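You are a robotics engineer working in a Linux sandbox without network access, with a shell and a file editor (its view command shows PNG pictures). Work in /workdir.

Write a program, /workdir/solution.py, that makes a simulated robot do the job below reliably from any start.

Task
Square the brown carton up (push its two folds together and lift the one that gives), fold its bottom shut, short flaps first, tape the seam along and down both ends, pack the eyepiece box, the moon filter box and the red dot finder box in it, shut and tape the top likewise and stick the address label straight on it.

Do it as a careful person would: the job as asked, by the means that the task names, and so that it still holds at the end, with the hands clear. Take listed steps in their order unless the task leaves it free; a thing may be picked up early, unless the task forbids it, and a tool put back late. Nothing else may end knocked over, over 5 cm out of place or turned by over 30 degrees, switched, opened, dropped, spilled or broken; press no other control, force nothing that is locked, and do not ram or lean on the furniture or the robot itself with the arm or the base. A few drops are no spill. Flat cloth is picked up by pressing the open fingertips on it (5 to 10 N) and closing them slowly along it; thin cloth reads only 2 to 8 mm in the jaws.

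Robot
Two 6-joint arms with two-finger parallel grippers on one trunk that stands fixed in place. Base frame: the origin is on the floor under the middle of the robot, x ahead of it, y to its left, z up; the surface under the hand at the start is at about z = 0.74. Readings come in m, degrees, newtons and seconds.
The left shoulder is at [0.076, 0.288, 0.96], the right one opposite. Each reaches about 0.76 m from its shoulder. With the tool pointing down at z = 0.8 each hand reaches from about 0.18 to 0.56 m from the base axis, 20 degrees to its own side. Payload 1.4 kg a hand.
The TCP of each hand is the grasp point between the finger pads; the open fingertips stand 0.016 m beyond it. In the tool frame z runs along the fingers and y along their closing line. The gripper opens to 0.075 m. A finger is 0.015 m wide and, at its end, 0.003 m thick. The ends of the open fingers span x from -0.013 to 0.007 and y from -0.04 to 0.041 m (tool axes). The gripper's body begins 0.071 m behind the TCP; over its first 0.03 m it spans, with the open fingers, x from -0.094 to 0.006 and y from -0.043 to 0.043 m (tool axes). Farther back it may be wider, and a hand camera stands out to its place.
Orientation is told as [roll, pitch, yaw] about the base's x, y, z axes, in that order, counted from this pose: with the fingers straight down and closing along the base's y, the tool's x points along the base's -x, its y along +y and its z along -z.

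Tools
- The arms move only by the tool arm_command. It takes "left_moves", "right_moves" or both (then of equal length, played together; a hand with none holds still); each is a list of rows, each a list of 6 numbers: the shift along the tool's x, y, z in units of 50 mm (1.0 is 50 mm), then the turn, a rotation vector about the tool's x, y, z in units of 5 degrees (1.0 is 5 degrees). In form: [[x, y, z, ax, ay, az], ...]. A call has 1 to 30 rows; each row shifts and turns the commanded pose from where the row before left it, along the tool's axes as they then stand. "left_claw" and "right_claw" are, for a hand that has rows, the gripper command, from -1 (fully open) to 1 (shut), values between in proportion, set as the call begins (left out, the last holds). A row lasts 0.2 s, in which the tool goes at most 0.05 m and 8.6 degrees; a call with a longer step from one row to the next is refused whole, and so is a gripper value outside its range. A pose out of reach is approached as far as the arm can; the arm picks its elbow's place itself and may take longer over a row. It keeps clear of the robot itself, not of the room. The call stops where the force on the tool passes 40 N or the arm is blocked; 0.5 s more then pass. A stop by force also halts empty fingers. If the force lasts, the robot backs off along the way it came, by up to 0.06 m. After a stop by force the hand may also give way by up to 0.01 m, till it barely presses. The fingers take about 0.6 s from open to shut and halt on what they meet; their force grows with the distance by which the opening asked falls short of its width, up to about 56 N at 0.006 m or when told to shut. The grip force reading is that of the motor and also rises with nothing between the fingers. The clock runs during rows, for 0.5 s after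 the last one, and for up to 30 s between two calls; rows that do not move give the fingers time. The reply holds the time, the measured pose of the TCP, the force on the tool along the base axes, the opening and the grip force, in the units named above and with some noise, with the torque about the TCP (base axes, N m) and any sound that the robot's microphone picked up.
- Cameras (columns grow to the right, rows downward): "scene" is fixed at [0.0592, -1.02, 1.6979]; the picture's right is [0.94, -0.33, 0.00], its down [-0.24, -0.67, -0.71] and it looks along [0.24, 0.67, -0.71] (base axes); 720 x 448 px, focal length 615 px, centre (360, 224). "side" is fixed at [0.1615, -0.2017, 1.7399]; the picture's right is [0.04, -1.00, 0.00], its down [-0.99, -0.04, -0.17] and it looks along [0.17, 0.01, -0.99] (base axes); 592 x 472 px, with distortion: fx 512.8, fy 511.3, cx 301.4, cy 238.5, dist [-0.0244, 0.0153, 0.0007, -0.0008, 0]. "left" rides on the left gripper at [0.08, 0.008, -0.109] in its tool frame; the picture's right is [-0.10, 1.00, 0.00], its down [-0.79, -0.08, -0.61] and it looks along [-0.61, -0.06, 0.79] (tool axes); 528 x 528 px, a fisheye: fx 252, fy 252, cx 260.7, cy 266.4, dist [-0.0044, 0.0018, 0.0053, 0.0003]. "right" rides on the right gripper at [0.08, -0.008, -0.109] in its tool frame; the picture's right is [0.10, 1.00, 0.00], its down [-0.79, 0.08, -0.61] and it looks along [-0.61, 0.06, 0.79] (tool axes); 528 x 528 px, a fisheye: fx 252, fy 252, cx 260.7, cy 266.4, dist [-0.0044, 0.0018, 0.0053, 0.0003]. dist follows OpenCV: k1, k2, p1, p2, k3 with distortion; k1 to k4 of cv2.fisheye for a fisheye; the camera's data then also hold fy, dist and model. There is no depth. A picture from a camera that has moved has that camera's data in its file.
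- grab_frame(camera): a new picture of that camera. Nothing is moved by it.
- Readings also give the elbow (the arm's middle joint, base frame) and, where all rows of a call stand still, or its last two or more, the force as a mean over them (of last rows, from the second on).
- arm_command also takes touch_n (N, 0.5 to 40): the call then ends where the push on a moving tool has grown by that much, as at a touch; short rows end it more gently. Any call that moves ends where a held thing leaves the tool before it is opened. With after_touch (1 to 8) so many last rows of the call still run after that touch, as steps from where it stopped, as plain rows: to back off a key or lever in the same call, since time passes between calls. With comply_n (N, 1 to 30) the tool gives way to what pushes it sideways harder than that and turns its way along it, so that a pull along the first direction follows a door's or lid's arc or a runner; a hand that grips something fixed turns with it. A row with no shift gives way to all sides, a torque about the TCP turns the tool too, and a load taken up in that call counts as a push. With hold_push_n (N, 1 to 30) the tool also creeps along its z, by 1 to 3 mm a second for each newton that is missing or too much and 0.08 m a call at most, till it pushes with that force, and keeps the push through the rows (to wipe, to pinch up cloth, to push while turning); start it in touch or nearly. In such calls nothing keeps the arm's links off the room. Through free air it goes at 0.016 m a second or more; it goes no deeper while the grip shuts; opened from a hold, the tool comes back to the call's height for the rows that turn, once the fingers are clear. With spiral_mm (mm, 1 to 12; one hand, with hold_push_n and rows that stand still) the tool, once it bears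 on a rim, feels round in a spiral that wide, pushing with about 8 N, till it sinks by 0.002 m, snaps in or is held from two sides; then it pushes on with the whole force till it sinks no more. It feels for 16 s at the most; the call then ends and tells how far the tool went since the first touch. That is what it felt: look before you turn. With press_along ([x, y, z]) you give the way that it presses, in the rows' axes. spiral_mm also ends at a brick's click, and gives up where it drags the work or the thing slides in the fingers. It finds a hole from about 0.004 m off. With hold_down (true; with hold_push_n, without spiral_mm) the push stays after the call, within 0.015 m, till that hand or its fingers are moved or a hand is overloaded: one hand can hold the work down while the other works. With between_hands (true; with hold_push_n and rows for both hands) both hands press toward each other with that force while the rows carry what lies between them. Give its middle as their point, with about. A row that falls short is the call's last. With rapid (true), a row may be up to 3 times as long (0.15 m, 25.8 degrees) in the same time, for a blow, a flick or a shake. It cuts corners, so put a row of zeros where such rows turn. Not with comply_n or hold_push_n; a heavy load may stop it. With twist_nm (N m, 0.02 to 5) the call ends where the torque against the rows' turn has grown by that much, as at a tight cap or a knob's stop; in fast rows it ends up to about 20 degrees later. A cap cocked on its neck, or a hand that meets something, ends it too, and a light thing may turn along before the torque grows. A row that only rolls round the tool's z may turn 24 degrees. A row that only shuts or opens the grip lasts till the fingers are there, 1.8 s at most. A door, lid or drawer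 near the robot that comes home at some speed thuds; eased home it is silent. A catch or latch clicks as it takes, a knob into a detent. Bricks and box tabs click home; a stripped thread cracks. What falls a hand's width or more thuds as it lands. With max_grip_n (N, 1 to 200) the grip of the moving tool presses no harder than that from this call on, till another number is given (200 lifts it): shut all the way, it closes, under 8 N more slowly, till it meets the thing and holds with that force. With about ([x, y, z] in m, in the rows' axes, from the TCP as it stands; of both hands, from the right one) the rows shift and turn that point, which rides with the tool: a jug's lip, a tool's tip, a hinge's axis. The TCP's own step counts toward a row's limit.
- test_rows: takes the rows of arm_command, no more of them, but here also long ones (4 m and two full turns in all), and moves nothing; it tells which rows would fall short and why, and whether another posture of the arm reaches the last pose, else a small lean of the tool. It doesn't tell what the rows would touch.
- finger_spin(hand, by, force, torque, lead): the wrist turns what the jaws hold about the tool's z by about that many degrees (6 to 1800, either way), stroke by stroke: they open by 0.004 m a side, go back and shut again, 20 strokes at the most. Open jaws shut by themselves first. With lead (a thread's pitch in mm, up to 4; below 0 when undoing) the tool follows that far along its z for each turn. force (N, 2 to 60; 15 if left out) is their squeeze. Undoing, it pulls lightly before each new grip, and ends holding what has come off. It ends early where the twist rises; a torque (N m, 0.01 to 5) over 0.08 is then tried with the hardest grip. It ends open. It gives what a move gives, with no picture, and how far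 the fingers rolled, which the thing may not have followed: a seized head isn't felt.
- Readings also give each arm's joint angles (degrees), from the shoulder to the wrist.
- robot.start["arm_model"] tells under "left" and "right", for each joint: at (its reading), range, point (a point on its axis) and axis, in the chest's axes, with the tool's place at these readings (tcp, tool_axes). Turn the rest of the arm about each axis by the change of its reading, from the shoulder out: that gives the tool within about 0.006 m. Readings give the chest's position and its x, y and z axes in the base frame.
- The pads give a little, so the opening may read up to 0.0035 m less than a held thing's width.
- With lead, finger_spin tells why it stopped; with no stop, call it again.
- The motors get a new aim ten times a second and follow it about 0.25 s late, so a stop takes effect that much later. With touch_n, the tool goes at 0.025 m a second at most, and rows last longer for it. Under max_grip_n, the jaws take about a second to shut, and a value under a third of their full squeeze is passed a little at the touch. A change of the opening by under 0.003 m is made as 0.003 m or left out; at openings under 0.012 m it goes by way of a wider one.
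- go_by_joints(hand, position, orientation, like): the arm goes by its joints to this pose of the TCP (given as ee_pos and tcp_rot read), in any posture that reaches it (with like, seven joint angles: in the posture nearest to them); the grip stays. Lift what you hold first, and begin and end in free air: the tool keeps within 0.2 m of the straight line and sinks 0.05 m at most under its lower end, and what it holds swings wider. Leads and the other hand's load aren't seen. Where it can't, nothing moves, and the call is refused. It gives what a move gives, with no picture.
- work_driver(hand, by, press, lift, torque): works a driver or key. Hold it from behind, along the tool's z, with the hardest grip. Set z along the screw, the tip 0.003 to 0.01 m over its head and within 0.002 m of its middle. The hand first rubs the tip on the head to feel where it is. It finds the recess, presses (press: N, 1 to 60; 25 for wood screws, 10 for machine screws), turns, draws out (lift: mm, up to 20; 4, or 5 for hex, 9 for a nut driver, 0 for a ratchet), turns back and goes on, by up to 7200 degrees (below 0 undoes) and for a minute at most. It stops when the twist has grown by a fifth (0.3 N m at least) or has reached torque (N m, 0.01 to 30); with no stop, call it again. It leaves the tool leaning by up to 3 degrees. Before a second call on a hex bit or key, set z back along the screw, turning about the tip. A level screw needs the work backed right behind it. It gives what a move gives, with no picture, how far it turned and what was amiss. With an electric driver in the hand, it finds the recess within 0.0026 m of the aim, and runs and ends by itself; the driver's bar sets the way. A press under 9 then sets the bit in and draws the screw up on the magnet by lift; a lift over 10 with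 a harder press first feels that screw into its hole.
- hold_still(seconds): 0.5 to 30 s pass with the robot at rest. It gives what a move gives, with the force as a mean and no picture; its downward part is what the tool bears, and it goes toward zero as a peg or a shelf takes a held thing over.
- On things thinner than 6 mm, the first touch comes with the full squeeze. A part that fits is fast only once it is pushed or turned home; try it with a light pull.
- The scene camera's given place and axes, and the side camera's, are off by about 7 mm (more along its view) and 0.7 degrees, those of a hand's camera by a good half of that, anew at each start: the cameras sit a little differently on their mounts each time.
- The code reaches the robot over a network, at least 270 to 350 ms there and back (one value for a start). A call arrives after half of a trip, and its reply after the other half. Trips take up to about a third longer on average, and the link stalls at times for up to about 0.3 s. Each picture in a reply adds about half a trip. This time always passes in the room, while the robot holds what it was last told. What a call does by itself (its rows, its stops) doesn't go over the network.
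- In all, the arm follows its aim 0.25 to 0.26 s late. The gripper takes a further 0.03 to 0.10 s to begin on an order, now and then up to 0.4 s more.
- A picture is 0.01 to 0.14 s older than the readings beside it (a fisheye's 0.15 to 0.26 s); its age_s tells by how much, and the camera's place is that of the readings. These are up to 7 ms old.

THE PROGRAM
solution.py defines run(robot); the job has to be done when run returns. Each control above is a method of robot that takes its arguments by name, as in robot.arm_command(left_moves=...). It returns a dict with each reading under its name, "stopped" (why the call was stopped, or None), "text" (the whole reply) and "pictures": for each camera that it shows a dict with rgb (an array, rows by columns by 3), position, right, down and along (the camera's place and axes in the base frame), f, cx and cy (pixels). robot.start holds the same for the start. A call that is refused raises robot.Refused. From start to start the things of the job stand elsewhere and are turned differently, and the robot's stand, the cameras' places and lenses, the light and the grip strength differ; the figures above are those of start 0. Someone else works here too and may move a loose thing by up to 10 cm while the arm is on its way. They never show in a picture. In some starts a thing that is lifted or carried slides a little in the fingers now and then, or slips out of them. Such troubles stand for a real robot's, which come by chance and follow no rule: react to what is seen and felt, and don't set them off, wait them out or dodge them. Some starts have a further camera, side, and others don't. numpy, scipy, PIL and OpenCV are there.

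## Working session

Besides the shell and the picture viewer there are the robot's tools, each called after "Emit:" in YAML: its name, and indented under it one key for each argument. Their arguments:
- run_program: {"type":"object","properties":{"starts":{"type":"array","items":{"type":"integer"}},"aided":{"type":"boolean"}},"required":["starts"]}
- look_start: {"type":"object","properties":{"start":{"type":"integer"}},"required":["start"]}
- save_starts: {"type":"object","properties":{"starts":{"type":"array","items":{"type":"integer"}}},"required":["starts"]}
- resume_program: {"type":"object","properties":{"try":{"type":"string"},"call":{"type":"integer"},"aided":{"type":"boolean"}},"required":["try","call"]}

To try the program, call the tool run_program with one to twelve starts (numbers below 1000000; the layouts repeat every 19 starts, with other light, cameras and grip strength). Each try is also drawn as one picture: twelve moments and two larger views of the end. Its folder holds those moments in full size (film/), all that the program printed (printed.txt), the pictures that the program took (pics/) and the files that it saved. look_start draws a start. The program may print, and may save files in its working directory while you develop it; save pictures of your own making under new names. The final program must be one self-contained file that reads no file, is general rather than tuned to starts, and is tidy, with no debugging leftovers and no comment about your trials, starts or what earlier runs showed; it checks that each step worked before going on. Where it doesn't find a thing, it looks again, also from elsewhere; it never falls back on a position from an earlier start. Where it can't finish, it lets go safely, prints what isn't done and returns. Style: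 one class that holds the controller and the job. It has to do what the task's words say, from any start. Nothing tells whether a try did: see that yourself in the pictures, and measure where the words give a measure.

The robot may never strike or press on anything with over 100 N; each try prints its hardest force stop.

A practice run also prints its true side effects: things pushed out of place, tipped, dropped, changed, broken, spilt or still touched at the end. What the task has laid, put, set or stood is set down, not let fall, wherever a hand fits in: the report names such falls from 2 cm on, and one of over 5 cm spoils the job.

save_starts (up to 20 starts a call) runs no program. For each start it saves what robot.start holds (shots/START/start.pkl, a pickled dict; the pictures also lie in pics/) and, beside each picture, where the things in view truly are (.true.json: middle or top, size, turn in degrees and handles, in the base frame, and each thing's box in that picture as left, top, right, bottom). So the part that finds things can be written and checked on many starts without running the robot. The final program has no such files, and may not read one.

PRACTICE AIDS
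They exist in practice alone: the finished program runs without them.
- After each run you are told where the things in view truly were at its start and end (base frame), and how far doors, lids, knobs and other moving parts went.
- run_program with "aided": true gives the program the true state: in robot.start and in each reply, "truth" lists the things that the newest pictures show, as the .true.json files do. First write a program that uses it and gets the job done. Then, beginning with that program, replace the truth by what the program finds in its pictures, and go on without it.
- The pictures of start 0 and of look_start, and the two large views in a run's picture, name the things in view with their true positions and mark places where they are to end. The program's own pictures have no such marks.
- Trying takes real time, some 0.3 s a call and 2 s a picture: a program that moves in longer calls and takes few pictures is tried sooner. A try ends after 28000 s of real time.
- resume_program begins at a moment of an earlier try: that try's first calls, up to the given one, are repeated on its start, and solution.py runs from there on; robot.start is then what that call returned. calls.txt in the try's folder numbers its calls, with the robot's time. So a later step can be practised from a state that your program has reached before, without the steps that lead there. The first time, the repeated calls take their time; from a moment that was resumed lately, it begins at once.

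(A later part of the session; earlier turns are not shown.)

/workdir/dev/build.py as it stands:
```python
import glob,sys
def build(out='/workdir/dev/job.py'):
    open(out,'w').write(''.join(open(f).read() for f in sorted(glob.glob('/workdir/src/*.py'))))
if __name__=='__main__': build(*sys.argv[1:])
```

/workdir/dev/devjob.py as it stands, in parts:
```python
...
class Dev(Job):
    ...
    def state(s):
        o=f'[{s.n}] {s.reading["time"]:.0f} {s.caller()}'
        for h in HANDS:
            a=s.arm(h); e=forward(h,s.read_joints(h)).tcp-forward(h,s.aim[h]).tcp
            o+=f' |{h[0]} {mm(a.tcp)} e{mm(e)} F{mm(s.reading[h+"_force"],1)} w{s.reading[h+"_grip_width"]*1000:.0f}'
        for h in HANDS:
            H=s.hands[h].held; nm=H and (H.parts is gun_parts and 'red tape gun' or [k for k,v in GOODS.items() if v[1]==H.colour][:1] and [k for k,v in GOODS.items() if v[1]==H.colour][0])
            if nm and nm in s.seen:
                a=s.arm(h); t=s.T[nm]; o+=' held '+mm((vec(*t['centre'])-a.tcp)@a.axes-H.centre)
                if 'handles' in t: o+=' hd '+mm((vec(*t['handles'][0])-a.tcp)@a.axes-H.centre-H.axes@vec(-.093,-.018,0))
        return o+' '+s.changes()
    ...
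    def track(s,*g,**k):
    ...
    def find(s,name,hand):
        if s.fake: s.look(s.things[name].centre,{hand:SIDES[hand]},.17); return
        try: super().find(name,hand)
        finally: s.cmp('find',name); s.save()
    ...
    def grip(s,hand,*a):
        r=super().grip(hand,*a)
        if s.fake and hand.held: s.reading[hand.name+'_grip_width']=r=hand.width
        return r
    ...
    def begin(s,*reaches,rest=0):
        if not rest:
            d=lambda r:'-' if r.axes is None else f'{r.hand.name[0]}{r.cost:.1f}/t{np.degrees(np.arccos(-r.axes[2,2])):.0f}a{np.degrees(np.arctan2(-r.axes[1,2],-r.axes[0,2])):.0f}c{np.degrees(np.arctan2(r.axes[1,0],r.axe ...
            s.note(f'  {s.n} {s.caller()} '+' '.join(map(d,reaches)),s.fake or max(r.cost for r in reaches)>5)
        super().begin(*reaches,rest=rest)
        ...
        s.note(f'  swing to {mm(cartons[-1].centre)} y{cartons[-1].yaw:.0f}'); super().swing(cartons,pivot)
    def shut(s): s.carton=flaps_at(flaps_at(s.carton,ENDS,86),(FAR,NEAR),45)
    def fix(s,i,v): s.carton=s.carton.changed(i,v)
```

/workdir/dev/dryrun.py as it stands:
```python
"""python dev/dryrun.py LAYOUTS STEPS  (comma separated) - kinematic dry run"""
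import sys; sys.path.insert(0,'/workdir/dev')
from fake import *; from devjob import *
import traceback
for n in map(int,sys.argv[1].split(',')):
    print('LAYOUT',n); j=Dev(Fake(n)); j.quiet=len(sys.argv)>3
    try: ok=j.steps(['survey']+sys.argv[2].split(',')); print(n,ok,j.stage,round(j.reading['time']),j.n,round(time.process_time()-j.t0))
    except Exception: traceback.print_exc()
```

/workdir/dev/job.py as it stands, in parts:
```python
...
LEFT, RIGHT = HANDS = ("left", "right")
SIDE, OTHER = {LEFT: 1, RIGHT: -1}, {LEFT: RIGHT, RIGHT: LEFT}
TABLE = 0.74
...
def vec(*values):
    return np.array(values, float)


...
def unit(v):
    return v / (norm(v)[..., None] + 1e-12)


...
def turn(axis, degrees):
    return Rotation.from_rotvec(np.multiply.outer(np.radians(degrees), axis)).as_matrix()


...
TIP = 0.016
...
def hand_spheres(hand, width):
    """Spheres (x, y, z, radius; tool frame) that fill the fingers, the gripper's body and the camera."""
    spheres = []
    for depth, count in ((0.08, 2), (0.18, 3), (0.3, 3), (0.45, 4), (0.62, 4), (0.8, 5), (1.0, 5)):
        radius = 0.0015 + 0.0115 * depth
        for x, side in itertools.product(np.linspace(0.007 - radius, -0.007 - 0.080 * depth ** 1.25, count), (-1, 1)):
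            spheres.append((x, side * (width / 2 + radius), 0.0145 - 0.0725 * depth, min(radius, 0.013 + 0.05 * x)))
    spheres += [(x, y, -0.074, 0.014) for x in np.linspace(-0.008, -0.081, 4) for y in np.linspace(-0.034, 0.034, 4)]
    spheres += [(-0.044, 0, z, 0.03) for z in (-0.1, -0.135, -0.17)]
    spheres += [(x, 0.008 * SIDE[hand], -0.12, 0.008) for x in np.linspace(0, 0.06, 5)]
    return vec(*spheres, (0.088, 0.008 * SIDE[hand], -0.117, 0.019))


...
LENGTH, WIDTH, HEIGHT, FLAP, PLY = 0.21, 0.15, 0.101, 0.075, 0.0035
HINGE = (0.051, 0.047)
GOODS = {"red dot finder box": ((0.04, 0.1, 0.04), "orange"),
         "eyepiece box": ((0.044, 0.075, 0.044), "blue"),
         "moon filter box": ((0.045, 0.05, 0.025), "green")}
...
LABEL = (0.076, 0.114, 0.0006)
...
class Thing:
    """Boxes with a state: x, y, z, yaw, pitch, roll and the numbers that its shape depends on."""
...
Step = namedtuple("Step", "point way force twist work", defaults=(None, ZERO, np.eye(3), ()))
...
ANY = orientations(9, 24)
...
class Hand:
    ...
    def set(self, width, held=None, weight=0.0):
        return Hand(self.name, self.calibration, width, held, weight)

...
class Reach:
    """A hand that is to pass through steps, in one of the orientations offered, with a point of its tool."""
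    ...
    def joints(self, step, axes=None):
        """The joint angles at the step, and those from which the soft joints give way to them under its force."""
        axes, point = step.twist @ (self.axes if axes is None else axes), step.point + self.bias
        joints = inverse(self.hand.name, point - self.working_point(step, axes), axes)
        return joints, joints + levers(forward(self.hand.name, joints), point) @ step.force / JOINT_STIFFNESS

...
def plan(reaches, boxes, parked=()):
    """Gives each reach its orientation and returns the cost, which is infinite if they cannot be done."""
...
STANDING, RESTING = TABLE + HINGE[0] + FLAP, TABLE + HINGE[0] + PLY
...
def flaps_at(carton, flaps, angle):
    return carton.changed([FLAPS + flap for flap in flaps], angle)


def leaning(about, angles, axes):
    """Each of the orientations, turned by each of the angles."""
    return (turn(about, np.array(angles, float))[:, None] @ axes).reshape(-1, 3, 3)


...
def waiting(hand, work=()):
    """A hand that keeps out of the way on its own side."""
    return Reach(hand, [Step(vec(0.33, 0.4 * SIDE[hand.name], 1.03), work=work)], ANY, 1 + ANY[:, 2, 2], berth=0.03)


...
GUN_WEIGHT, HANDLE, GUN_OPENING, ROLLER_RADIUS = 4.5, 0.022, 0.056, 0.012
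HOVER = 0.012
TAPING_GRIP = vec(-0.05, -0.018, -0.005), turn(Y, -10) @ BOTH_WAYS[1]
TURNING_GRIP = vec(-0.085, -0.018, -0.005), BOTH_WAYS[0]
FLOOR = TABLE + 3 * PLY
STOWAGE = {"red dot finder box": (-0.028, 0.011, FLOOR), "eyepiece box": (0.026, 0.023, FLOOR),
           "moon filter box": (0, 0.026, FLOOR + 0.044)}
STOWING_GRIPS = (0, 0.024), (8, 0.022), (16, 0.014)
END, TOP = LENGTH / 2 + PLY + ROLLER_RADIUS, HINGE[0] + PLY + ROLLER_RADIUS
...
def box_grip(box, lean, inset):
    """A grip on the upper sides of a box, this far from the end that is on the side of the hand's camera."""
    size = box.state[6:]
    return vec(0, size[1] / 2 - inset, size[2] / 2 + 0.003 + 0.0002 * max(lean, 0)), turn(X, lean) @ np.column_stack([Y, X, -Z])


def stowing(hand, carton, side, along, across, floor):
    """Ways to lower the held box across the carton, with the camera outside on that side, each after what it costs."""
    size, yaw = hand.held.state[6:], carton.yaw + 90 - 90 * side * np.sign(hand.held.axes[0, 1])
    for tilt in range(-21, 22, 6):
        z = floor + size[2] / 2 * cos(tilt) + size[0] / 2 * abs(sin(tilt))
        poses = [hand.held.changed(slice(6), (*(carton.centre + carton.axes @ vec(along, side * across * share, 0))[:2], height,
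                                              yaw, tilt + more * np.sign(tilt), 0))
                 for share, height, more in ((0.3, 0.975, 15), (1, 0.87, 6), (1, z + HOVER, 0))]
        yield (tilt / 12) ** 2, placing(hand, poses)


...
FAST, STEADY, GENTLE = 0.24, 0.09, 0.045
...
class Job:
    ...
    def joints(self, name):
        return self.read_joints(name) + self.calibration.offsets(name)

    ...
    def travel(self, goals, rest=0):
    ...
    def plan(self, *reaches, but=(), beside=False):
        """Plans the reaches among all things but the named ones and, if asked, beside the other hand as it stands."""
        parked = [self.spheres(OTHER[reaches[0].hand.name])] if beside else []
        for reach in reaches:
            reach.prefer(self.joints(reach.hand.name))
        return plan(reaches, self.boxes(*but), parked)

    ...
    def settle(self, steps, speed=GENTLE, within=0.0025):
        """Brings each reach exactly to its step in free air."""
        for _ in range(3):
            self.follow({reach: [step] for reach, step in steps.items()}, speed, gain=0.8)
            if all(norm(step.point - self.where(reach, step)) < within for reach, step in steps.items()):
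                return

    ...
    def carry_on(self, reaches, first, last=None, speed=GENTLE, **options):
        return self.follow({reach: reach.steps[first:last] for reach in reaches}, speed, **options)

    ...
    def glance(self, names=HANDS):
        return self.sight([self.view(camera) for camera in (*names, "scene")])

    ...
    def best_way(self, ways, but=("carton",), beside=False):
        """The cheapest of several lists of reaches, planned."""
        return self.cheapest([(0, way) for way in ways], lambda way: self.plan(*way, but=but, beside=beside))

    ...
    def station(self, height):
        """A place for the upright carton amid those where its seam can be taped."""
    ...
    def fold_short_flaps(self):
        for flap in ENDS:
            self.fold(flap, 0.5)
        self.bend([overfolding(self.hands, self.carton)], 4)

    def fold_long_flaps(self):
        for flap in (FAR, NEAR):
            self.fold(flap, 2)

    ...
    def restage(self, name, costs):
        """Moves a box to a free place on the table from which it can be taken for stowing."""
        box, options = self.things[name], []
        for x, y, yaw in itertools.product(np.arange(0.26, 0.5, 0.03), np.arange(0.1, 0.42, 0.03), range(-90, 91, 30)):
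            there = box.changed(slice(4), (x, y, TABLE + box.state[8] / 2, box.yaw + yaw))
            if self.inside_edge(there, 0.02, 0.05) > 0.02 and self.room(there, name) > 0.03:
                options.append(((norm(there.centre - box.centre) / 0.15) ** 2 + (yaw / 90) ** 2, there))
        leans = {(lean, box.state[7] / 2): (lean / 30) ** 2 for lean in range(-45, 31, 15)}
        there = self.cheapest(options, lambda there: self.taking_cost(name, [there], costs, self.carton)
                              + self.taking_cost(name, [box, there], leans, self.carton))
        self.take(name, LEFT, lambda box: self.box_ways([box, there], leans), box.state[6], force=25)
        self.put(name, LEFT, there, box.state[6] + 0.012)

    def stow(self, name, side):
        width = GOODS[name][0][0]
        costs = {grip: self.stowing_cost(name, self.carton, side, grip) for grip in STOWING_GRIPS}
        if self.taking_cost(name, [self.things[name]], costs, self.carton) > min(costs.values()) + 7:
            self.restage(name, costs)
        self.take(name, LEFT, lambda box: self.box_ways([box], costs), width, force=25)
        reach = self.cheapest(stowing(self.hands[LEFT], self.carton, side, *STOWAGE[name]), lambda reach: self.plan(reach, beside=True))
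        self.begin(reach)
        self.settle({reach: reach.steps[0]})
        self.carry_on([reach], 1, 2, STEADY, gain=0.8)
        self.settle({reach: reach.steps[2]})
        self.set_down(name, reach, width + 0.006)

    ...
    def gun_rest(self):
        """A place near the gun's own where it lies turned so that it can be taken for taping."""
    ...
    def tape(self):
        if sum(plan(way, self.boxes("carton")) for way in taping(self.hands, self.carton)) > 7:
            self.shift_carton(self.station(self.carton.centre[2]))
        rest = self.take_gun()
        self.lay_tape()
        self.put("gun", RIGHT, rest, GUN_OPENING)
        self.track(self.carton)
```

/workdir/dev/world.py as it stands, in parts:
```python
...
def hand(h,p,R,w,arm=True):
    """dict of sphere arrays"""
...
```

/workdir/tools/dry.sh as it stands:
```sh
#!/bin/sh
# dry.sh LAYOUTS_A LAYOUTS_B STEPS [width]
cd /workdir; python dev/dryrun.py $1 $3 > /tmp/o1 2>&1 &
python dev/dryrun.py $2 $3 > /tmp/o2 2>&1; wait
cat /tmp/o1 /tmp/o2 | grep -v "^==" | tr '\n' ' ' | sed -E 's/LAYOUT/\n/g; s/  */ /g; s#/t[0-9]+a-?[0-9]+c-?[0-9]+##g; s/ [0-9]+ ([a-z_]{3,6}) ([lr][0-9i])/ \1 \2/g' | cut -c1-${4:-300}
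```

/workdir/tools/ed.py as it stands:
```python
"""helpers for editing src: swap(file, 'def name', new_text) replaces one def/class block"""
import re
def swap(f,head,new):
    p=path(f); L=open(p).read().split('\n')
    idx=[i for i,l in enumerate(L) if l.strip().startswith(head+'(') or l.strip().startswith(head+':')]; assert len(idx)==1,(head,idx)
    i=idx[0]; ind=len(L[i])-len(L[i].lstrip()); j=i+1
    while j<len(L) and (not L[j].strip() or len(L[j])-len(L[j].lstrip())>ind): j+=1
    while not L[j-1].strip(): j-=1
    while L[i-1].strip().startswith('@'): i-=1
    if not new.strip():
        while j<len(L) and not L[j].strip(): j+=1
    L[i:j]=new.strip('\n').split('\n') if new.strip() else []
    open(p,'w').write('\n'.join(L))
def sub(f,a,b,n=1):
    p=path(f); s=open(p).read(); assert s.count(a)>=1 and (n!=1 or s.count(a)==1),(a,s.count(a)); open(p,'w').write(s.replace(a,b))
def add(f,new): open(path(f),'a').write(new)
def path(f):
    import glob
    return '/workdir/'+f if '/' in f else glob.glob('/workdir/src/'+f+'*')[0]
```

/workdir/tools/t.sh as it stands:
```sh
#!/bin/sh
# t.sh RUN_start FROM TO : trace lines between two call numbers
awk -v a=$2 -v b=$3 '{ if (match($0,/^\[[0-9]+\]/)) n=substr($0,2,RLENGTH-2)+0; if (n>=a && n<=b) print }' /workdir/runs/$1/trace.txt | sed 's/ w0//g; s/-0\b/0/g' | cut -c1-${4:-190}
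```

Emit:
resume_program:
  try: "060_start4"
  call: 238
  aided: true

```text
start 4: the program ran to its end; ended at 665 s after 120 calls; force stops 0; side effects: none; picture: runs/063_start4/film.png
truly, at the start (base frame, m): brown carton middle [0.44, -0.12, 0.742], turned -90.0 degrees; eyepiece box middle [0.439, 0.325, 0.771], turned -99.0 degrees; brown carton inside top [0.395, -0.12, 0.818], turned -90.0 degrees; moon filter box middle [0.428, 0.256, 0.761], turned -99.0 degrees; red dot finder box middle [0.417, 0.187, 0.769], turned -99.0 degrees; address label middle [0.564, 0.16, 0.815], turned -90.0 degrees; brown carton left bottom flap middle [0.355, -0.09, 0.748], turned to 0.0 degrees (shut 90.0, open 0.0); brown carton front bottom flap middle [0.351, -0.12, 0.742], turned to 0.0 degrees (shut 90.0, open 0.0); goods board middle [0.428, 0.256, 0.744], turned -99.0 degrees; brown carton left wall middle [0.44, -0.09, 0.748], turned to 2.0 degrees (shut 90.0, open 0.0); brown carton back bottom flap middle [0.351, -0.27, 0.751], turned to 0.0 degrees (shut 90.0, open 0.0); brown carton right bottom flap middle [0.355, -0.3, 0.744], turned to -0.0 degrees (shut 90.0, open 0.0); brown carton back wall middle [0.44, -0.27, 0.751], turned to 178.0 degrees (shut 90.0, open 0.0); brown carton left top flap middle [0.525, -0.09, 0.748], turned to 0.0 degrees (shut 90.0, open 0.0); brown carton front top flap middle [0.529, -0.12, 0.742], turned to 0.0 degrees (shut 90.0, open 0.0); brown carton right wall middle [0.44, -0.3, 0.744], turned to 2.0 degrees (shut 90.0, open 0.0)
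truly, at the end (base frame, m): brown carton middle [0.469, -0.002, 0.792], turned -56.0 degrees; eyepiece box middle [0.419, -0.018, 0.769], turned 125.0 degrees; brown carton inside top [0.404, -0.045, 0.75], turned -56.0 degrees; moon filter box middle [0.427, -0.034, 0.802], turned 125.0 degrees; red dot finder box middle [0.44, -0.069, 0.769], turned 123.0 degrees; address label middle [0.564, 0.16, 0.815], turned -90.0 degrees; brown carton right top flap middle [0.469, -0.134, 0.879], turned to 0.0 degrees (shut 90.0, open 0.0); brown carton left top flap middle [0.349, 0.042, 0.879], turned to 1.1 degrees (shut 90.0, open 0.0); brown carton back top flap middle [0.347, -0.091, 0.885], turned to 0.6 degrees (shut 90.0, open 0.0); brown carton front top flap middle [0.47, -0.001, 0.881], turned to 1.2 degrees (shut 90.0, open 0.0); brown carton right wall middle [0.467, -0.135, 0.794], turned to 87.9 degrees (shut 90.0, open 0.0); brown carton back wall middle [0.345, -0.093, 0.796], turned to 92.1 degrees (shut 90.0, open 0.0); brown carton right bottom flap middle [0.443, -0.105, 0.747], turned to 89.8 degrees (shut 90.0, open 0.0); brown carton left wall middle [0.346, 0.041, 0.794], turned to 87.9 degrees (shut 90.0, open 0.0); red tape gun middle [0.445, -0.43, 0.769], turned 74.0 degrees; brown carton back bottom flap middle [0.375, -0.072, 0.744], turned to 88.5 degrees (shut 90.0, open 0.0)
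truly, parts that move: brown carton left bottom flap turns from 90 (shut) to 0 (open) degrees: 0 at the start, 0 to 89.9 on the way, 89.8 at the end; brown carton front bottom flap turns from 90 (shut) to 0 (open) degrees: 0 at the start, 0 to 90.2 on the way, 90.1 at the end; brown carton left wall turns from 90 (shut) to 0 (open) degrees: 2 at the start, 2 to 87.9 on the way, 87.9 at the end; brown carton back bottom flap turns from 90 (shut) to 0 (open) degrees: 0 at the start, 0 to 88.7 on the way, 88.5 at the end; brown carton right bottom flap turns from 90 (shut) to 0 (open) degrees: -0 at the start, -0 to 89.9 on the way, 89.8 at the end; brown carton back wall turns from 90 (shut) to 0 (open) degrees: 178 at the start, 92.1 to 178 on the way, 92.1 at the end; brown carton left top flap turns from 90 (shut) to 0 (open) degrees: 0 at the start, 0 to 1.1 on the way, 1.1 at the end; brown carton front top flap turns from 90 (shut) to 0 (open) degrees: 0 at the start, -2.8 to 1.4 on the way, 1.2 at the end
  swing to 490,-120,818 y-70
  track 259 sc62 at 495,-122,818 y-68 err -2,-0,-0 y0.4 W91/88 fl 0,0,0,0 {'lB': 90, 'fB': 90, 'bB': 89, 'rB': 90} guess 5,-2,-0 y2
  track 274 sc65 at 405,-48,794 y124 err -1,-0,0 y0.4 W92/88 fl 0,1,1,0 {'lB': 90, 'fB': 90, 'bB': 88, 'rB': 90} guess 5,2,0 y-1
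== 274 turn_over t=536 cpu=23 wall=86
  find 278 red  sc74 at 412,186,769 y81 err -5,-1,0 y0.2
  stayed True 282 red  sc61 at 412,186,769 y81 err -5,-1,0 y0.2
     > stopped in row 6 (left hand): the held thing left the tool; the commanded pose is now the measured one
  find 291 red  sc72 at 403,188,769 y82 err -5,-2,0 y0.1
  stayed True 295 red  sc62 at 403,188,769 y82 err -5,-2,0 y0.1
  find 312 eyep sc80 at 434,325,771 y80 err -5,-0,0 y-0.5
  stayed True 318 eyep sc73 at 434,325,771 y80 err -5,-0,0 y-0.5
  find 336 moon sc72 at 423,256,762 y79 err -5,0,0 y-2.4
  stayed True 342 moon sc70 at 423,256,762 y79 err -5,0,0 y-2.4
  track 358 sc62 at 405,-46,794 y124 err -2,1,0 y0.0 W93/88 fl 1,2,1,-1 {'lB': 90, 'fB': 90, 'bB': 88, 'rB': 90} guess -1,1,0 y-0
== 358 pack t=663 cpu=25 wall=200
```

```bash
cd /workdir; tools/t.sh 063_start4 241 256 200 | sed 's/ e[-0-9,]*//g' | cut -c1-150;  tools/t.sh 063_start4 279 357 250 | grep -v "^  [fst]" | sed 's/ |r .* F[-0-9,]*//' | cut -c1-170
```

```text
[241] 484 settle |l 304,-21,893 F0,0,1 |r 480,-261,892 F-1,1,1 
[242] 485 settle |l 303,-21,893 F-1,0,0 |r 476,-259,885 F0,0,1 
[243] 488 swing |l 326,-44,903 F-4,6,0 |r 460,-238,886 F4,-5,-1 
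[244] 489 feel |l 326,-44,903 F-5,6,1 |r 460,-238,886 F5,-5,-1 
[245] 490 swing |l 327,-38,912 F-6,6,-2 |r 457,-234,905 F5,-7,-1 C=358,-162,885,-50,96
[246] 492 swing |l 308,-48,922 F-2,4,-2 |r 410,-263,913 F6,-7,-1 C=321,-175,899,-59,102
[247] 494 swing |l 284,-69,926 F-3,8,-1 |r 351,-299,917 F3,-6,0 C=275,-196,905,-69,105
[248] 495 swing |l 312,-60,936 F-3,6,0 |r 383,-289,924 F1,-6,-1 C=305,-188,925,-68,118
[249] 497 swing |l 348,-47,936 F-5,7,-2 |r 419,-276,925 F1,-4,0 C=343,-175,937,-68,131
[250] 498 swing |l 385,-33,929 F-4,7,0 |r 452,-262,919 F-1,-4,0 C=383,-159,940,-69,144
[251] 500 swing |l 421,-20,915 F-7,9,0 |r 490,-248,907 F1,-6,0 C=425,-144,934,-68,155
[252] 501 swing |l 454,-10,890 F-5,7,-1 |r 522,-237,884 F0,-5,1 C=465,-130,918,-68,168
[253] 502 swing |l 476,-2,865 F-4,6,0 |r 543,-228,862 F-1,-5,0 C=493,-120,898,-69,178
[254] 504 swing |l 472,3,858 F1,0,1 |r 546,-231,859 F-1,1,0 C=496,-119,895,-68,180
[255] 506 swing |l 459,33,853 F3,-2,-1 |r 558,-261,862 F-3,2,1 
[256] 507 travel |l 477,52,969 F2,0,0 |r 411,-296,939 F2,-1,1 
  track 259 sc62 at 495,-122,818 y-68rr -2,0,0 y0.4 W91/88 fl 0,0,0,0 {'lB': 90, 'fB': 90, 'bB': 89, 'rB': 90} guess 5,-2,0 y2
  259 stand_ l4.3/t28a-0c0 r0.4/t27a-150c63
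[279] 545 travel |l 384,190,855 e2,0,6 F0,0,1 w52 
[280] 546 settle |l 383,190,854 e1,0,6 F1,-1,0 w52 
[283] 548 take |l 384,191,807 e2,0,7 F0,0,0 w52 
[284] 550 settle |l 385,190,795 e3,-1,7 F1,1,1 w52 
[285] 552 grip |l 384,191,793 e2,1,5 F0,1,1 w40 held -6,1,-3 
[286] 554 take |l 382,191,849 e-5,3,-8 F-2,1,-1 w32 held -7,3,53 red d=408,190,769,-98,0
     > stopped in row 6 (left hand): the held thing left the tool; the commanded pose is now the measured one
[287] 556 grip |l 382,192,849 e0,1,0 F0,1,0 w52 
[288] 557 take |l 382,191,849 e-4,2,-8 F1,0,-2 w52 
[289] 559 travel |l 438,276,914 e0,-2,-7 F0,0,-1 w52 
  291 take l0.5/t8a-90c90
[292] 562 travel |l 375,192,852 e2,1,4 F-1,2,0 w52 
[293] 563 settle |l 375,192,852 e2,0,4 F0,0,0 w52 
[296] 565 take |l 376,191,807 e3,0,5 F0,-1,1 w52 
[297] 566 settle |l 374,192,796 e2,0,6 F-1,1,0 w52 
[298] 569 grip |l 374,192,795 e2,1,5 F0,0,1 w40 held -5,1,-2 
[299] 571 take |l 375,192,849 e-3,2,-9 F0,0,-3 w40 held -4,2,0 red d=408,189,822,-98,1
  299 stow l1.1/t8a-91c90
[300] 575 travel |l 446,-45,997 e0,5,-3 F-3,4,-3 w40 held 1,0,1 red d=427,-68,971,124,18
[301] 576 settle |l 446,-45,998 e0,4,-2 F-1,3,-2 w40 held 2,0,1 
[302] 577 settle |l 444,-44,1000 e2,4,-3 F-2,2,-3 w40 held 2,0,2 red d=426,-66,973,124,17
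[303] 580 stow |l 448,-43,893 e-4,2,1 F-1,0,-1 w40 held 1,0,4 red d=427,-62,863,124,9
[304] 582 settle |l 457,-53,814 e-1,1,0 F1,0,-1 w40 held 2,0,5 red d=436,-69,783,124,6
[305] 583 settle |l 451,-46,802 e-5,0,-13 F2,-4,0 w40 held 2,0,5 C=466,-3,796,-55,91 red d=429,-62,771,124,4
[306] 584 settle |l 452,-46,809 e-5,1,-8 F-1,2,-2 w40 held 1,1,4 red d=430,-63,779,124,4
[307] 585 set_do |l 458,-53,811 e-3,-2,6 F-2,3,0 w40 held 2,0,3 red d=437,-70,782,124,5
[308] 587 grip |l 458,-52,808 e-3,-1,2 F-2,2,0 w46 C=469,-2,792,-56,89 red d=440,-69,769,123,1
[309] 590 set_do |l 447,-46,1004 e3,4,-13 F2,-2,1 w46 
[310] 593 travel |l 428,368,940 e3,1,-2 F1,0,1 w46 
  312 take l0.5/t8a-90c90
[313] 596 travel |l 422,328,861 e-1,1,5 F-3,0,0 w56 
[314] 597 settle |l 422,328,861 e-1,1,5 F-2,0,0 w56 
[315] 598 settle |l 417,328,854 e1,2,0 F0,0,-1 w56 
[316] 599 settle |l 418,327,858 e-1,2,-2 F-2,1,0 w56 
[319] 602 take |l 419,327,811 e3,2,6 F-1,0,1 w56 
[320] 603 settle |l 419,327,800 e2,2,7 F0,1,1 w56 
[321] 604 settle |l 418,327,797 e0,1,6 F-2,0,1 w56 
[322] 606 grip |l 418,327,795 e1,1,4 F-2,0,1 w44 held -4,1,-2 
[323] 609 take |l 422,327,852 e-1,1,-10 F2,0,-3 w44 held -4,2,-1 eyepi=443,325,826,-99,1
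  323 stow l1.1/t8a-91c90
[324] 613 travel |l 404,-5,995 e-2,1,-7 F2,-1,0 w44 held 1,-1,1 eyepi=394,-20,969,125,17
[325] 614 settle |l 403,-5,995 e-2,1,-7 F1,-1,0 w44 held 1,-1,1 
[326] 615 settle |l 405,-5,999 e-5,2,-3 F-2,3,-2 w44 held 0,0,0 eyepi=395,-21,975,124,17
[327] 617 stow |l 422,1,894 e-4,1,0 F-2,2,-2 w44 held 0,0,0 eyepi=409,-11,868,124,8
[328] 620 settle |l 425,-5,814 e-4,5,-2 F-2,3,-1 w44 held 4,0,0 eyepi=414,-14,789,125,3
[329] 621 settle |l 423,-3,808 e-2,1,-7 F0,0,-1 w44 held 2,-1,1 eyepi=411,-11,782,125,3
[330] 622 settle |l 419,0,809 e-6,4,-13 F0,0,-2 w44 held 4,-1,1 eyepi=408,-7,783,125,2
[331] 623 set_do |l 429,-7,807 e-4,2,1 F-2,3,0 w44 held 1,-1,0 eyepi=416,-16,782,125,3
[332] 625 grip |l 430,-8,808 e-3,1,1 F-1,0,-1 w50 eyepi=419,-18,769,125,6
[333] 628 set_do |l 412,-10,1005 e2,3,-9 F-1,2,-2 w50 
[334] 631 travel |l 406,294,929 e2,0,-3 F2,0,2 w50 
  336 take l1.6/t0a-180c90
[337] 634 travel |l 424,256,837 e-2,0,2 F-3,1,1 w57 
[338] 635 settle |l 424,255,837 e-2,0,2 F-2,1,0 w57 
[339] 636 settle |l 419,256,833 e0,-2,-3 F0,1,0 w57 
[340] 637 settle |l 420,257,838 e-4,-2,-4 F0,0,0 w57 
[343] 640 take |l 424,257,793 e3,-2,7 F0,-1,1 w57 
[344] 641 settle |l 423,257,780 e2,-2,6 F-1,-1,1 w57 
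[345] 642 settle |l 423,256,778 e2,-3,6 F0,0,0 w57 
[346] 644 grip |l 422,256,776 e1,-2,4 F0,0,2 w44 held -6,1,-2 
[347] 646 take |l 421,258,833 e-4,-1,-9 F1,0,-1 w44 held -7,0,0 moon =428,257,817,-100,1
  347 stow l2.2/t0a123c90
[348] 650 travel |l 409,-38,989 e0,2,0 F-2,2,-3 w44 held -1,-1,0 moon =410,-43,973,126,18
[349] 651 settle |l 409,-38,989 e0,2,0 F-1,1,-2 w44 held -1,-1,0 
[350] 654 stow |l 423,-30,887 e-4,-2,6 F-2,2,-1 w44 held -3,-1,0 moon =422,-34,870,126,9
[351] 656 settle |l 427,-32,837 e0,1,2 F-1,1,0 w44 held -1,0,0 moon =427,-34,821,126,3
[352] 657 set_do |l 426,-34,824 e0,-2,6 F0,0,0 w44 held 1,-1,1 moon =427,-34,807,126,3
[353] 659 grip |l 426,-33,822 e1,-2,4 F1,0,1 w51 moon =428,-34,802,126,4
[354] 661 set_do |l 409,-40,987 e1,1,-10 F-2,1,-2 w51 
[355] 663 travel |l 360,4,1025 e-1,-3,-3 F2,-1,1 w51 
== 358 pack t=663 cpu=25 wall=200
```

```bash
cd /workdir; python - <<'E'
import sys,re; sys.path.insert(0,'/workdir/tools')
from ed import *
sub('a','spheres += [(x, 0.008 * SIDE[hand], -0.12, 0.008) for x in np.linspace(0, 0.06, 5)]','spheres += [(x, 0.008 * SIDE[hand], -0.113, 0.011) for x in np.linspace(0.005, 0.065, 6)]')
sub('e','FLOOR = TABLE + 3 * PLY','FLOOR = TABLE + 0.009')
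sub('e','(1, z + HOVER, 0)','(1, z + HOVER + 0.007 * (floor == FLOOR), 0)')
sub('e','STOWING_GRIPS = (0, 0.024), (8, 0.022), (16, 0.014)','STOWING_GRIPS = (0, 0.024), (8, 0.022), (13, 0.017), (17, 0.013)')
sub('e','size[2] / 2 + 0.003 + 0.0002 * max(lean, 0)','size[2] / 2 + 0.004 + 0.0002 * max(lean, 0)')
sub('g','force=25)','force=35)',2)
sub('g','''        self.carry_on([reach], 1, 2, STEADY, gain=0.8)
        self.settle({reach: reach.steps[2]})
''','''        self.settle({reach: reach.steps[1]}, STEADY)
        self.carry_on([reach], 2, speed=0.06)
''')
add('e','''

def labelling(hand, feeder, carton, aside):
    """Fingers that take the label by its free end, peel it off, lay it along the carton's seam and draw back from it."""
    level, top = turn(Z, carton.yaw + 90), carton.centre + (HINGE[0] + PLY) * Z
    steps = [Step(feeder.centre + feeder.axes @ vec(0, PINCH - back, up), twist=feeder.axes, work=work)
             for back, up, work in ((0.045, 0.015, ()), (0, 0, ()), (0.005, 0.02, ()), (0.03, 0.08, carton.boxes))]
    steps += [Step(top + level @ vec(aside, PINCH - back, up), twist=level, work=carton.boxes)
              for back, up in ((-0.01, 0.1), (-0.01, 0.05), (-0.002, 0.028), (0, 0.016), (0.04, 0.02), (0.06, 0.07))]
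    pitches = np.arange(15, 46, 5)
    offered = leaning(X, -pitches, leaning(Y, (0, 180), np.column_stack([-X, Z, Y])))
    return Reach(hand.set(0.024), steps, offered, np.repeat((pitches - 20) / 10, 2) ** 2, TIP * Z, 0.008)


def smoothing(hand, carton, strokes, force):
    """A fingertip that presses on the shut carton and wipes from each first to each second place (along, across)."""
    steps, level, top = [], turn(Z, carton.yaw), carton.centre + (HINGE[0] + PLY) * Z
    for start, end in strokes:
        start, end = top + level @ vec(*start, 0), top + level @ vec(*end, 0)
        steps += [Step(start + 0.025 * Z, -Z), Step(start, -Z, -force * Z), Step(end, -Z, force * (0.3 * unit(end - start) - Z)),
                  Step(end + 0.025 * Z, -Z)]
    return Reach(hand.set(0), steps, ANY, ((1 + ANY[:, 2, 2]) / 0.25) ** 2)
''')
sub('e','HOVER = 0.012','HOVER, PINCH = 0.012, 0.016 - LABEL[1] / 2')
add('g','''
    # ------------------------------------------------------------ labelling

    def label(self):
        self.find("feeder", LEFT)
        feeder, carton = self.things["feeder"], self.carton
        holder, = self.best_way([[labelling(self.hands[LEFT], feeder, carton, aside)] for aside in (0.02,)], ["feeder", "carton"])
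        self.begin(holder, *self.best_way([[waiting(self.hands[RIGHT])]], ()))
        self.settle({holder: holder.steps[0]})
        self.settle({holder: holder.steps[1]})
        self.glance([LEFT])
        self.grip(holder.hand.set(0, Thing(solid, (0, 0, 0.07), shape=(0.076, 0.03, 0.1))))
        self.glance([LEFT])
        self.carry_on([holder], 2, 4)
        self.glance([LEFT])
        self.travel({LEFT: holder.joints(holder.steps[4])[0]})
        self.settle({holder: holder.steps[4]})
        self.glance()
        self.carry_on([holder], 5, 8)
        self.glance()
        presser = smoothing(self.hands[RIGHT], carton, [((-0.045, -0.02), (0, -0.02)), ((0, -0.02), (0.052, -0.02))]
                            + [((0, -0.02 + b), (a, -0.02 + b)) for b in (-0.027, 0.027) for a in (-0.052, 0.052)], 6)
        self.plan(presser, but=["carton"])
        self.begin(presser)
        self.carry_on([presser], 1, 3)
        self.glance()
        self.grip(holder.hand)
        self.glance()
        self.carry_on([holder], 8, 9)
        self.glance()
        self.carry_on([holder], 9, speed=STEADY)
        self.begin(*self.best_way([[waiting(self.hands[LEFT])]], ()))
        self.carry_on([presser], 6, speed=0.06)
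        self.track(carton)
''')
sub('dev/devjob.py',"    def shut(s):","""    def gone(s):
        for k in GOODS: del s.things[k]
    def taped(s): s.things['gun']=s.gun_rest(); s.carton=flaps_at(s.station(RESTING),range(8),90); s.gone()
    def shut(s):""")
E
python dev/build.py; tools/dry.sh 0,1,7,15 4,10,14,17 placed,gone,fold_short_flaps,fold_long_flaps,tape,label 400
```

```text
 0 place 340,-190,794 105.0 bend l1.1 r0.2 bend r0.7 l0.1 bend l0.4 r0.2 bend l0.5 r4.0 bend l1.2 r1.3 swing to 420,-150,794 y120 swing l0.9 r0.7 take r3.0 lay_ta r1.8 l0.9 lay_ta l1.2 put rinf label l4.6 r0.2 label r0.4 label l1.4 0 True label 298 192 30 
 1 place 440,-150,794 155.0 bend l1.1 r0.8 bend r5.4 l0.0 bend l3.9 r4.7 bend l0.2 r0.3 bend r1.8 l0.1 swing to 480,-190,794 y120 UNFINISHED tape: there is no place where the hands can get at the work 1 False fold_long_flaps 124 84 19 
 7 place 500,-50,794 155.0 bend l1.1 r1.2 bend r13.0 l0.1 bend l15.9 r26.9 bend l0.8 r0.2 bend r2.3 l0.1 swing to 520,-80,794 y132 UNFINISHED tape: there is no place where the hands can get at the work 7 False fold_long_flaps 124 85 16 
 15 place 320,-210,794 105.0 bend l1.0 r0.4 bend r0.7 l0.1 bend l0.5 r2.4 bend l0.5 r5.3 bend l2.7 r1.0 swing to 380,-140,794 y120 swing l1.4 r1.1 take r2.9 lay_ta r1.8 l0.8 lay_ta l0.9 put rinf label l3.9 r0.2 label r0.4 label l1.3 15 True label 299 192 28 
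 4 place 400,-50,794 125.0 bend l1.0 r0.2 bend r1.5 l0.1 bend l0.6 r0.1 bend l0.2 r0.2 bend r1.0 l0.1 take r2.9 lay_ta r2.0 l0.2 lay_ta l0.5 put rinf label l8.5 r0.4 label r1.0 label l0.9 4 True label 270 176 11 
 10 place 380,-150,794 105.0 bend l1.0 r0.3 bend r0.9 l0.0 bend l0.4 r0.1 bend l0.5 r0.6 bend l1.1 r0.6 swing to 460,-150,794 y123 swing l0.7 r0.9 take r3.2 lay_ta r1.7 l1.3 lay_ta l1.6 put rinf label l2.6 r0.2 label r0.5 label l1.6 10 True label 296 191 34 
 14 place 360,-90,794 115.0 bend l0.9 r0.2 bend r0.6 l0.2 bend l0.5 r1.0 bend l0.4 r0.4 bend r1.3 l0.1 swing to 360,-90,794 y126 swing l3.9 r1.2 take r3.3 lay_ta r1.7 l1.3 lay_ta l0.6 put rinf label l11.7 r0.3 label r0.5 label l1.1 14 True label 298 191 27 
 17 place 360,-130,794 115.0 bend l0.9 r0.2 bend r0.6 l0.1 bend l0.6 r2.1 bend l0.4 r2.3 bend r1.6 l0.1 take r3.1 lay_ta r4.8 l0.1 lay_ta l0.2 put rinf label l5.5 r0.2 label r0.5 label l1.3 17 True label 270 176 14 
```

```bash
cd /workdir; cat > solution.py <<'E'
import sys; sys.path.insert(0,'/workdir/dev')
from devjob import *
def run(robot):
    j=Dev(robot); j.steps(['survey','square','stand_up','fold_short_flaps','fold_long_flaps','tape','turn_over','pack','short2','long2','tape2','label'])
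E
python - <<'E'
import sys; sys.path.insert(0,'/workdir/tools')
from ed import *
sub('dev/devjob.py',"    def shut(s):","""    def short2(s): s.fold_short_flaps()
    def long2(s): s.fold_long_flaps()
    def tape2(s): s.tape()
    def shut(s):""")
sub('dev/devjob.py',"nm=H and (H.parts is gun_parts and 'red tape gun' or","nm=H and (H.parts is gun_parts and 'red tape gun' or H.colour is None and 'address label' or")
E
echo "063_start4 358" > dev/resume.txt
```

```text
(no output)
```

Emit:
resume_program:
  try: "063_start4"
  call: 358
  aided: true

```text
start 4: the program ran to its end; ended at 888 s after 136 calls; force stops 0; side effects: none; picture: runs/064_start4/film.png
truly, at the start (base frame, m): brown carton middle [0.44, -0.12, 0.742], turned -90.0 degrees; eyepiece box middle [0.439, 0.325, 0.771], turned -99.0 degrees; brown carton inside top [0.395, -0.12, 0.818], turned -90.0 degrees; moon filter box middle [0.428, 0.256, 0.761], turned -99.0 degrees; red dot finder box middle [0.417, 0.187, 0.769], turned -99.0 degrees; address label middle [0.564, 0.16, 0.815], turned -90.0 degrees; brown carton left bottom flap middle [0.355, -0.09, 0.748], turned to 0.0 degrees (shut 90.0, open 0.0); brown carton front bottom flap middle [0.351, -0.12, 0.742], turned to 0.0 degrees (shut 90.0, open 0.0); goods board middle [0.428, 0.256, 0.744], turned -99.0 degrees; brown carton left wall middle [0.44, -0.09, 0.748], turned to 2.0 degrees (shut 90.0, open 0.0); brown carton back bottom flap middle [0.351, -0.27, 0.751], turned to 0.0 degrees (shut 90.0, open 0.0); brown carton right bottom flap middle [0.355, -0.3, 0.744], turned to -0.0 degrees (shut 90.0, open 0.0); brown carton back wall middle [0.44, -0.27, 0.751], turned to 178.0 degrees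 (shut 90.0, open 0.0); brown carton left top flap middle [0.525, -0.09, 0.748], turned to 0.0 degrees (shut 90.0, open 0.0); brown carton front top flap middle [0.529, -0.12, 0.742], turned to 0.0 degrees (shut 90.0, open 0.0); brown carton right wall middle [0.44, -0.3, 0.744], turned to 2.0 degrees (shut 90.0, open 0.0)
truly, at the end (base frame, m): brown carton middle [0.353, 0.184, 0.792], turned -67.0 degrees; eyepiece box middle [0.314, 0.175, 0.765], turned 115.0 degrees; brown carton inside top [0.283, 0.154, 0.748], turned -67.0 degrees; moon filter box middle [0.32, 0.158, 0.8], turned 116.0 degrees; red dot finder box middle [0.318, 0.123, 0.767], turned 113.0 degrees; address label middle [0.564, 0.16, 0.815], turned -90.0 degrees; brown carton right top flap middle [0.31, 0.089, 0.841], turned to 88.0 degrees (shut 90.0, open 0.0); brown carton front top flap middle [0.332, 0.175, 0.873], turned to 39.2 degrees (shut 90.0, open 0.0); brown carton back top flap middle [0.24, 0.131, 0.87], turned to 47.1 degrees (shut 90.0, open 0.0); brown carton right wall middle [0.326, 0.054, 0.793], turned to 88.4 degrees (shut 90.0, open 0.0); brown carton right bottom flap middle [0.31, 0.089, 0.746], turned to 89.7 degrees (shut 90.0, open 0.0); brown carton back wall middle [0.214, 0.12, 0.793], turned to 91.6 degrees (shut 90.0, open 0.0); brown carton left top flap middle [0.257, 0.216, 0.838], turned to 91.7 degrees (shut 90.0, open 0.0); red tape gun middle [0.445, -0.432, 0.769], turned 75.0 degrees; brown carton front bottom flap middle [0.318, 0.169, 0.742], turned to 89.7 degrees (shut 90.0, open 0.0); brown carton back bottom flap middle [0.249, 0.135, 0.742], turned to 89.6 degrees (shut 90.0, open 0.0)
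truly, parts that move: brown carton left bottom flap turns from 90 (shut) to 0 (open) degrees: 0 at the start, 0 to 89.9 on the way, 89.7 at the end; brown carton front bottom flap turns from 90 (shut) to 0 (open) degrees: 0 at the start, 0 to 90.2 on the way, 89.7 at the end; brown carton left wall turns from 90 (shut) to 0 (open) degrees: 2 at the start, 2 to 88.5 on the way, 88.5 at the end; brown carton back bottom flap turns from 90 (shut) to 0 (open) degrees: 0 at the start, 0 to 89.7 on the way, 89.6 at the end; brown carton right bottom flap turns from 90 (shut) to 0 (open) degrees: -0 at the start, -0 to 89.9 on the way, 89.7 at the end; brown carton back wall turns from 90 (shut) to 0 (open) degrees: 178 at the start, 91.5 to 178 on the way, 91.6 at the end; brown carton left top flap turns from 90 (shut) to 0 (open) degrees: 0 at the start, 0 to 153 on the way, 91.7 at the end; brown carton front top flap turns from 90 (shut) to 0 (open) degrees: 0 at the start, -2.8 to 90.3 on the way, 39.2 at the end
  track 375 sc64 at 405,-46,794 y124 err -1,0,0 y0.2 W93/88 fl 1,54,1,1 {'lB': 90, 'fB': 90, 'bB': 89, 'rB': 90, 'lT': 52} guess -0,0,0 y0
  track 391 sc62 at 404,-40,794 y124 err -2,0,0 y0.3 W92/88 fl 1,53,3,53 {'lB': 90, 'fB': 90, 'bB': 89, 'rB': 90, 'lT': 52, 'rT': 52} guess -0,6,0 y0
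  track 412 sc67 at 402,-38,794 y125 err -4,3,1 y0.5 W93/88 fl 0,91,3,80 {'lB': 90, 'fB': 90, 'bB': 89, 'rB': 90, 'lT': 92, 'rT': 80} guess -2,2,0 y0
== 412 short2 t=740 cpu=4 wall=105
  track 431 sc68 at 403,-54,794 y121 err -3,0,1 y0.2 W92/88 fl 49,91,4,85 {'lB': 90, 'fB': 90, 'bB': 89, 'rB': 90, 'lT': 92, 'fT': 50, 'rT': 85} guess 0,-16,0 y-3
  track 446 sc70 at 402,-55,794 y122 err -3,-1,1 y-0.4 W92/88 fl 49,93,48,87 {'lB': 90, 'fB': 90, 'bB': 89, 'rB': 90, 'lT': 92, 'fT': 50, 'bT': 47, 'rT': 88} guess -0,-1,0 y0
== 446 long2 t=791 cpu=7 wall=164
  find 449 gun sc62 at 445,-430,769 y75 err 0,0,0 y1.0
  stayed True 455 gun sc65 at 445,-430,769 y75 err 0,0,0 y1.0
     > heard: snap
  478 put rinf/t9a179c0
  track 494 sc33 at 402,-55,794 y122 err 119,-207,2 y8.6 W92/88 fl 90,90,90,90 {'lB': 90, 'fB': 90, 'bB': 90, 'rB': 90, 'lT': 92, 'fT': 39, 'bT': 47, 'rT': 88} guess 0,0,0 y0
UNFINISHED tape2: the carton was lost from sight
```

```bash
cd /workdir; tools/t.sh 064_start4 459 480 260 | sed 's/ e[-0-9,]*//g; s/ hd [-0-9,]*//; s/ w2[0-9]//; s/ \(eyepi\|moon \|red d\)=[-0-9,]*//g' | cut -c1-200; echo; tools/t.sh 060_start4 203 222 260 | sed 's/ e[-0-9,]*//g; s/ hd [-0-9,]*//; s/ w2[0-9]//' | cut -c1-200
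```

```text
[459] 812 grip |l 419,49,1019 F1,0,-1 |r 449,-484,763 F1,-1,1 held 0,0,-1 
[460] 815 take |l 419,49,1020 F0,0,-1 |r 451,-482,820 F0,0,-5 held -2,1,0 G=448,-430,824,75,1
  460 lay_ta r2.0/t9a179c0 l0.2/t18a122c122
[461] 820 travel |l 377,-11,945 F-2,1,-1 w63 |r 514,-237,974 F3,-1,-6 held 0,-2,-2 G=514,-250,920,122,90
[462] 822 settle |l 376,-11,945 F0,0,1 w63 |r 514,-237,974 F2,0,-4 held -1,-2,-2 
[463] 823 settle |l 391,-1,939 F-1,1,0 w63 |r 517,-233,979 F1,-1,-5 held 0,-3,-2 G=518,-246,926,119,90
[464] 824 settle |l 395,4,934 F-3,2,-2 w63 |r 516,-231,978 F2,0,-4 held 0,-3,-2 G=518,-244,925,118,90
[465] 827 lay_ta |l 398,13,864 F1,0,14 w63 |r 516,-230,978 F0,0,-5 held -1,-3,-2 fT=68 bT=51
[466] 830 lay_ta |l 396,16,863 F0,0,14 w63 |r 494,-202,972 F4,-6,-4 held -3,-7,-2 C=466,-10,792,-60,89yepi=427,-24,766,121,0 fT=70 G=496,-218,920,128,89
     > heard: rip, snap, rip
[467] 835 lay_ta |l 396,16,863 F-1,0,14 w63 |r 462,-155,1046 F2,-5,5 held -2,-6,-2 G=467,-180,998,-82,89 bT=47 bB=90
     > heard: snap, rip
[468] 837 lay_ta |l 400,8,940 F-1,1,-1 w63 |r 461,-153,1046 F3,-5,3 held -2,-6,-2 G=466,-178,998,-81,89 fT=57
  468 lay_ta l3.5/t63a85c124
[469] 840 travel |l 457,62,944 F1,0,0 |r 461,-153,1046 F3,-4,2 held -2,-6,-2 C=464,-10,792,-61,90
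[470] 844 lay_ta |l 457,62,944 F2,0,1 |r 303,100,994 F0,-5,-3 held 2,-3,2 C=364,151,792,-61,90yepi=325,137,766,120,0 G=326,55,967,-63,87 fT=44 bT=49
     > heard: snap
[471] 846 settle |l 414,35,941 F2,0,0 |r 303,101,994 F0,-2,-3 held 2,-3,2 
[472] 847 settle |l 411,37,935 F2,-1,0 |r 303,101,994 F0,-4,-3 held 2,-3,2 
[473] 849 lay_ta |l 418,49,842 F2,-2,8 |r 303,101,994 F0,-3,-3 held 2,-3,1 
[474] 852 lay_ta |l 418,49,841 F2,-2,7 |r 283,136,1012 F-1,-3,-3 held 3,-2,2 G=307,90,987,-61,90 fT=40 bT=38
[475] 855 lay_ta |l 418,49,841 F3,-1,8 |r 300,107,945 F1,0,2 held 1,-3,2 G=320,56,931,-67,88 bT=75
[476] 858 lay_ta |l 418,49,841 F2,-1,9 |r 332,58,975 F0,2,-3 held 1,-2,0 G=346,17,941,-67,88 bT=68
[477] 861 lay_ta |l 400,63,812 F1,1,2 |r 306,102,1084 F-1,0,-5 held 2,1,0 C=349,183,792,-69,90yepi=309,175,765,112,0 G=320,70,1040,-60,89 fT=30 bT=47
[478] 864 lay_ta |l 453,63,934 F-3,0,0 |r 306,102,1084 F-1,0,-5 held 2,1,0 
  478 put rinf/t9a179c0
[479] 869 travel |l 454,63,934 F-2,0,0 |r 447,-494,833 F-1,0,-4 held -1,-1,0 C=353,184,792,-67,90yepi=314,175,765,115,0 G=443,-440,836,75,2 fT=39
[480] 870 settle |l 454,63,934 F-3,-1,0 |r 448,-494,833 F-2,1,-4 held 0,-1,0 

[205] 382 take |l 398,72,991 F0,1,0 |r 449,-484,776 F-1,1,1 w56 
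[206] 384 settle |l 398,72,991 F1,0,0 |r 448,-484,762 F0,0,0 w56 
[207] 385 settle |l 398,72,991 F1,0,0 |r 449,-483,763 F0,0,0 w56 
[208] 387 grip |l 398,72,991 F1,0,0 |r 450,-482,763 F-1,1,1 held 0,0,0 G=447,-430,769,74,0
[209] 389 take |l 398,72,991 F1,0,0 |r 451,-484,819 F0,0,-4 held -1,0,2 G=449,-433,822,74,1
  209 lay_ta r1.4/t10a-178c0 l1.6/t36a130c130
[210] 394 travel |l 383,-72,1009 F-1,2,-1 w63 |r 563,-278,1043 F3,-1,-4 held 0,-3,-1 G=565,-289,992,128,90
[211] 395 settle |l 383,-72,1009 F0,1,0 w63 |r 563,-277,1043 F2,0,-4 held -1,-3,-1 
[212] 399 lay_ta |l 382,-67,934 F-1,1,16 w62 |r 563,-277,1043 F2,0,-3 held 0,-3,-2 lB=90 bB=88 fB=90 rB=90
[213] 403 lay_ta |l 382,-67,934 F-1,2,18 w62 |r 540,-258,1042 F5,-7,-2 held -4,-8,-2 G=543,-273,993,128,90
[214] 407 lay_ta |l 382,-67,934 F0,1,16 w63 |r 485,-187,1117 F0,0,4 held -3,-3,-1 G=489,-202,1069,132,90 bT=0
     > heard: rip, rip, rip
[215] 410 lay_ta |l 385,-71,1010 F0,-1,0 w63 |r 485,-187,1117 F2,-1,3 held -2,-3,-1 
  215 lay_ta l0.7/t72a90c175
[216] 412 travel |l 499,-32,1005 F-3,0,-1 |r 485,-187,1117 F1,-1,2 held -2,-3,-1 
[217] 417 lay_ta |l 499,-32,1005 F-2,1,0 |r 312,21,1095 F0,-2,2 held 0,-4,1 G=339,-19,1070,-51,91
     > heard: rip, rip, rip
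[218] 419 settle |l 454,-68,997 F3,-1,0 |r 312,21,1095 F-1,-1,2 held 1,-4,1 
[219] 421 lay_ta |l 450,-65,925 F0,2,14 |r 312,21,1095 F-1,-1,2 held 0,-4,0 
[220] 424 lay_ta |l 450,-65,925 F0,2,13 |r 287,48,1094 F0,-4,-5 held 1,-3,2 G=313,8,1069,-53,91
     > the left forearm leant on something, up to 5 N
     > heard: rip
[221] 426 lay_ta |l 450,-65,925 F-1,0,13 |r 282,51,1093 F0,-8,-7 held 2,-3,1 G=307,9,1067,-54,92
     > the left forearm leant on something, up to 6 N
     > heard: rip
[222] 428 lay_ta |l 450,-65,925 F0,1,13 |r 276,59,1083 F-1,-7,-8 held 2,-2,1 G=301,18,1057,-54,90
     > the left forearm leant on something, up to 6 N
```

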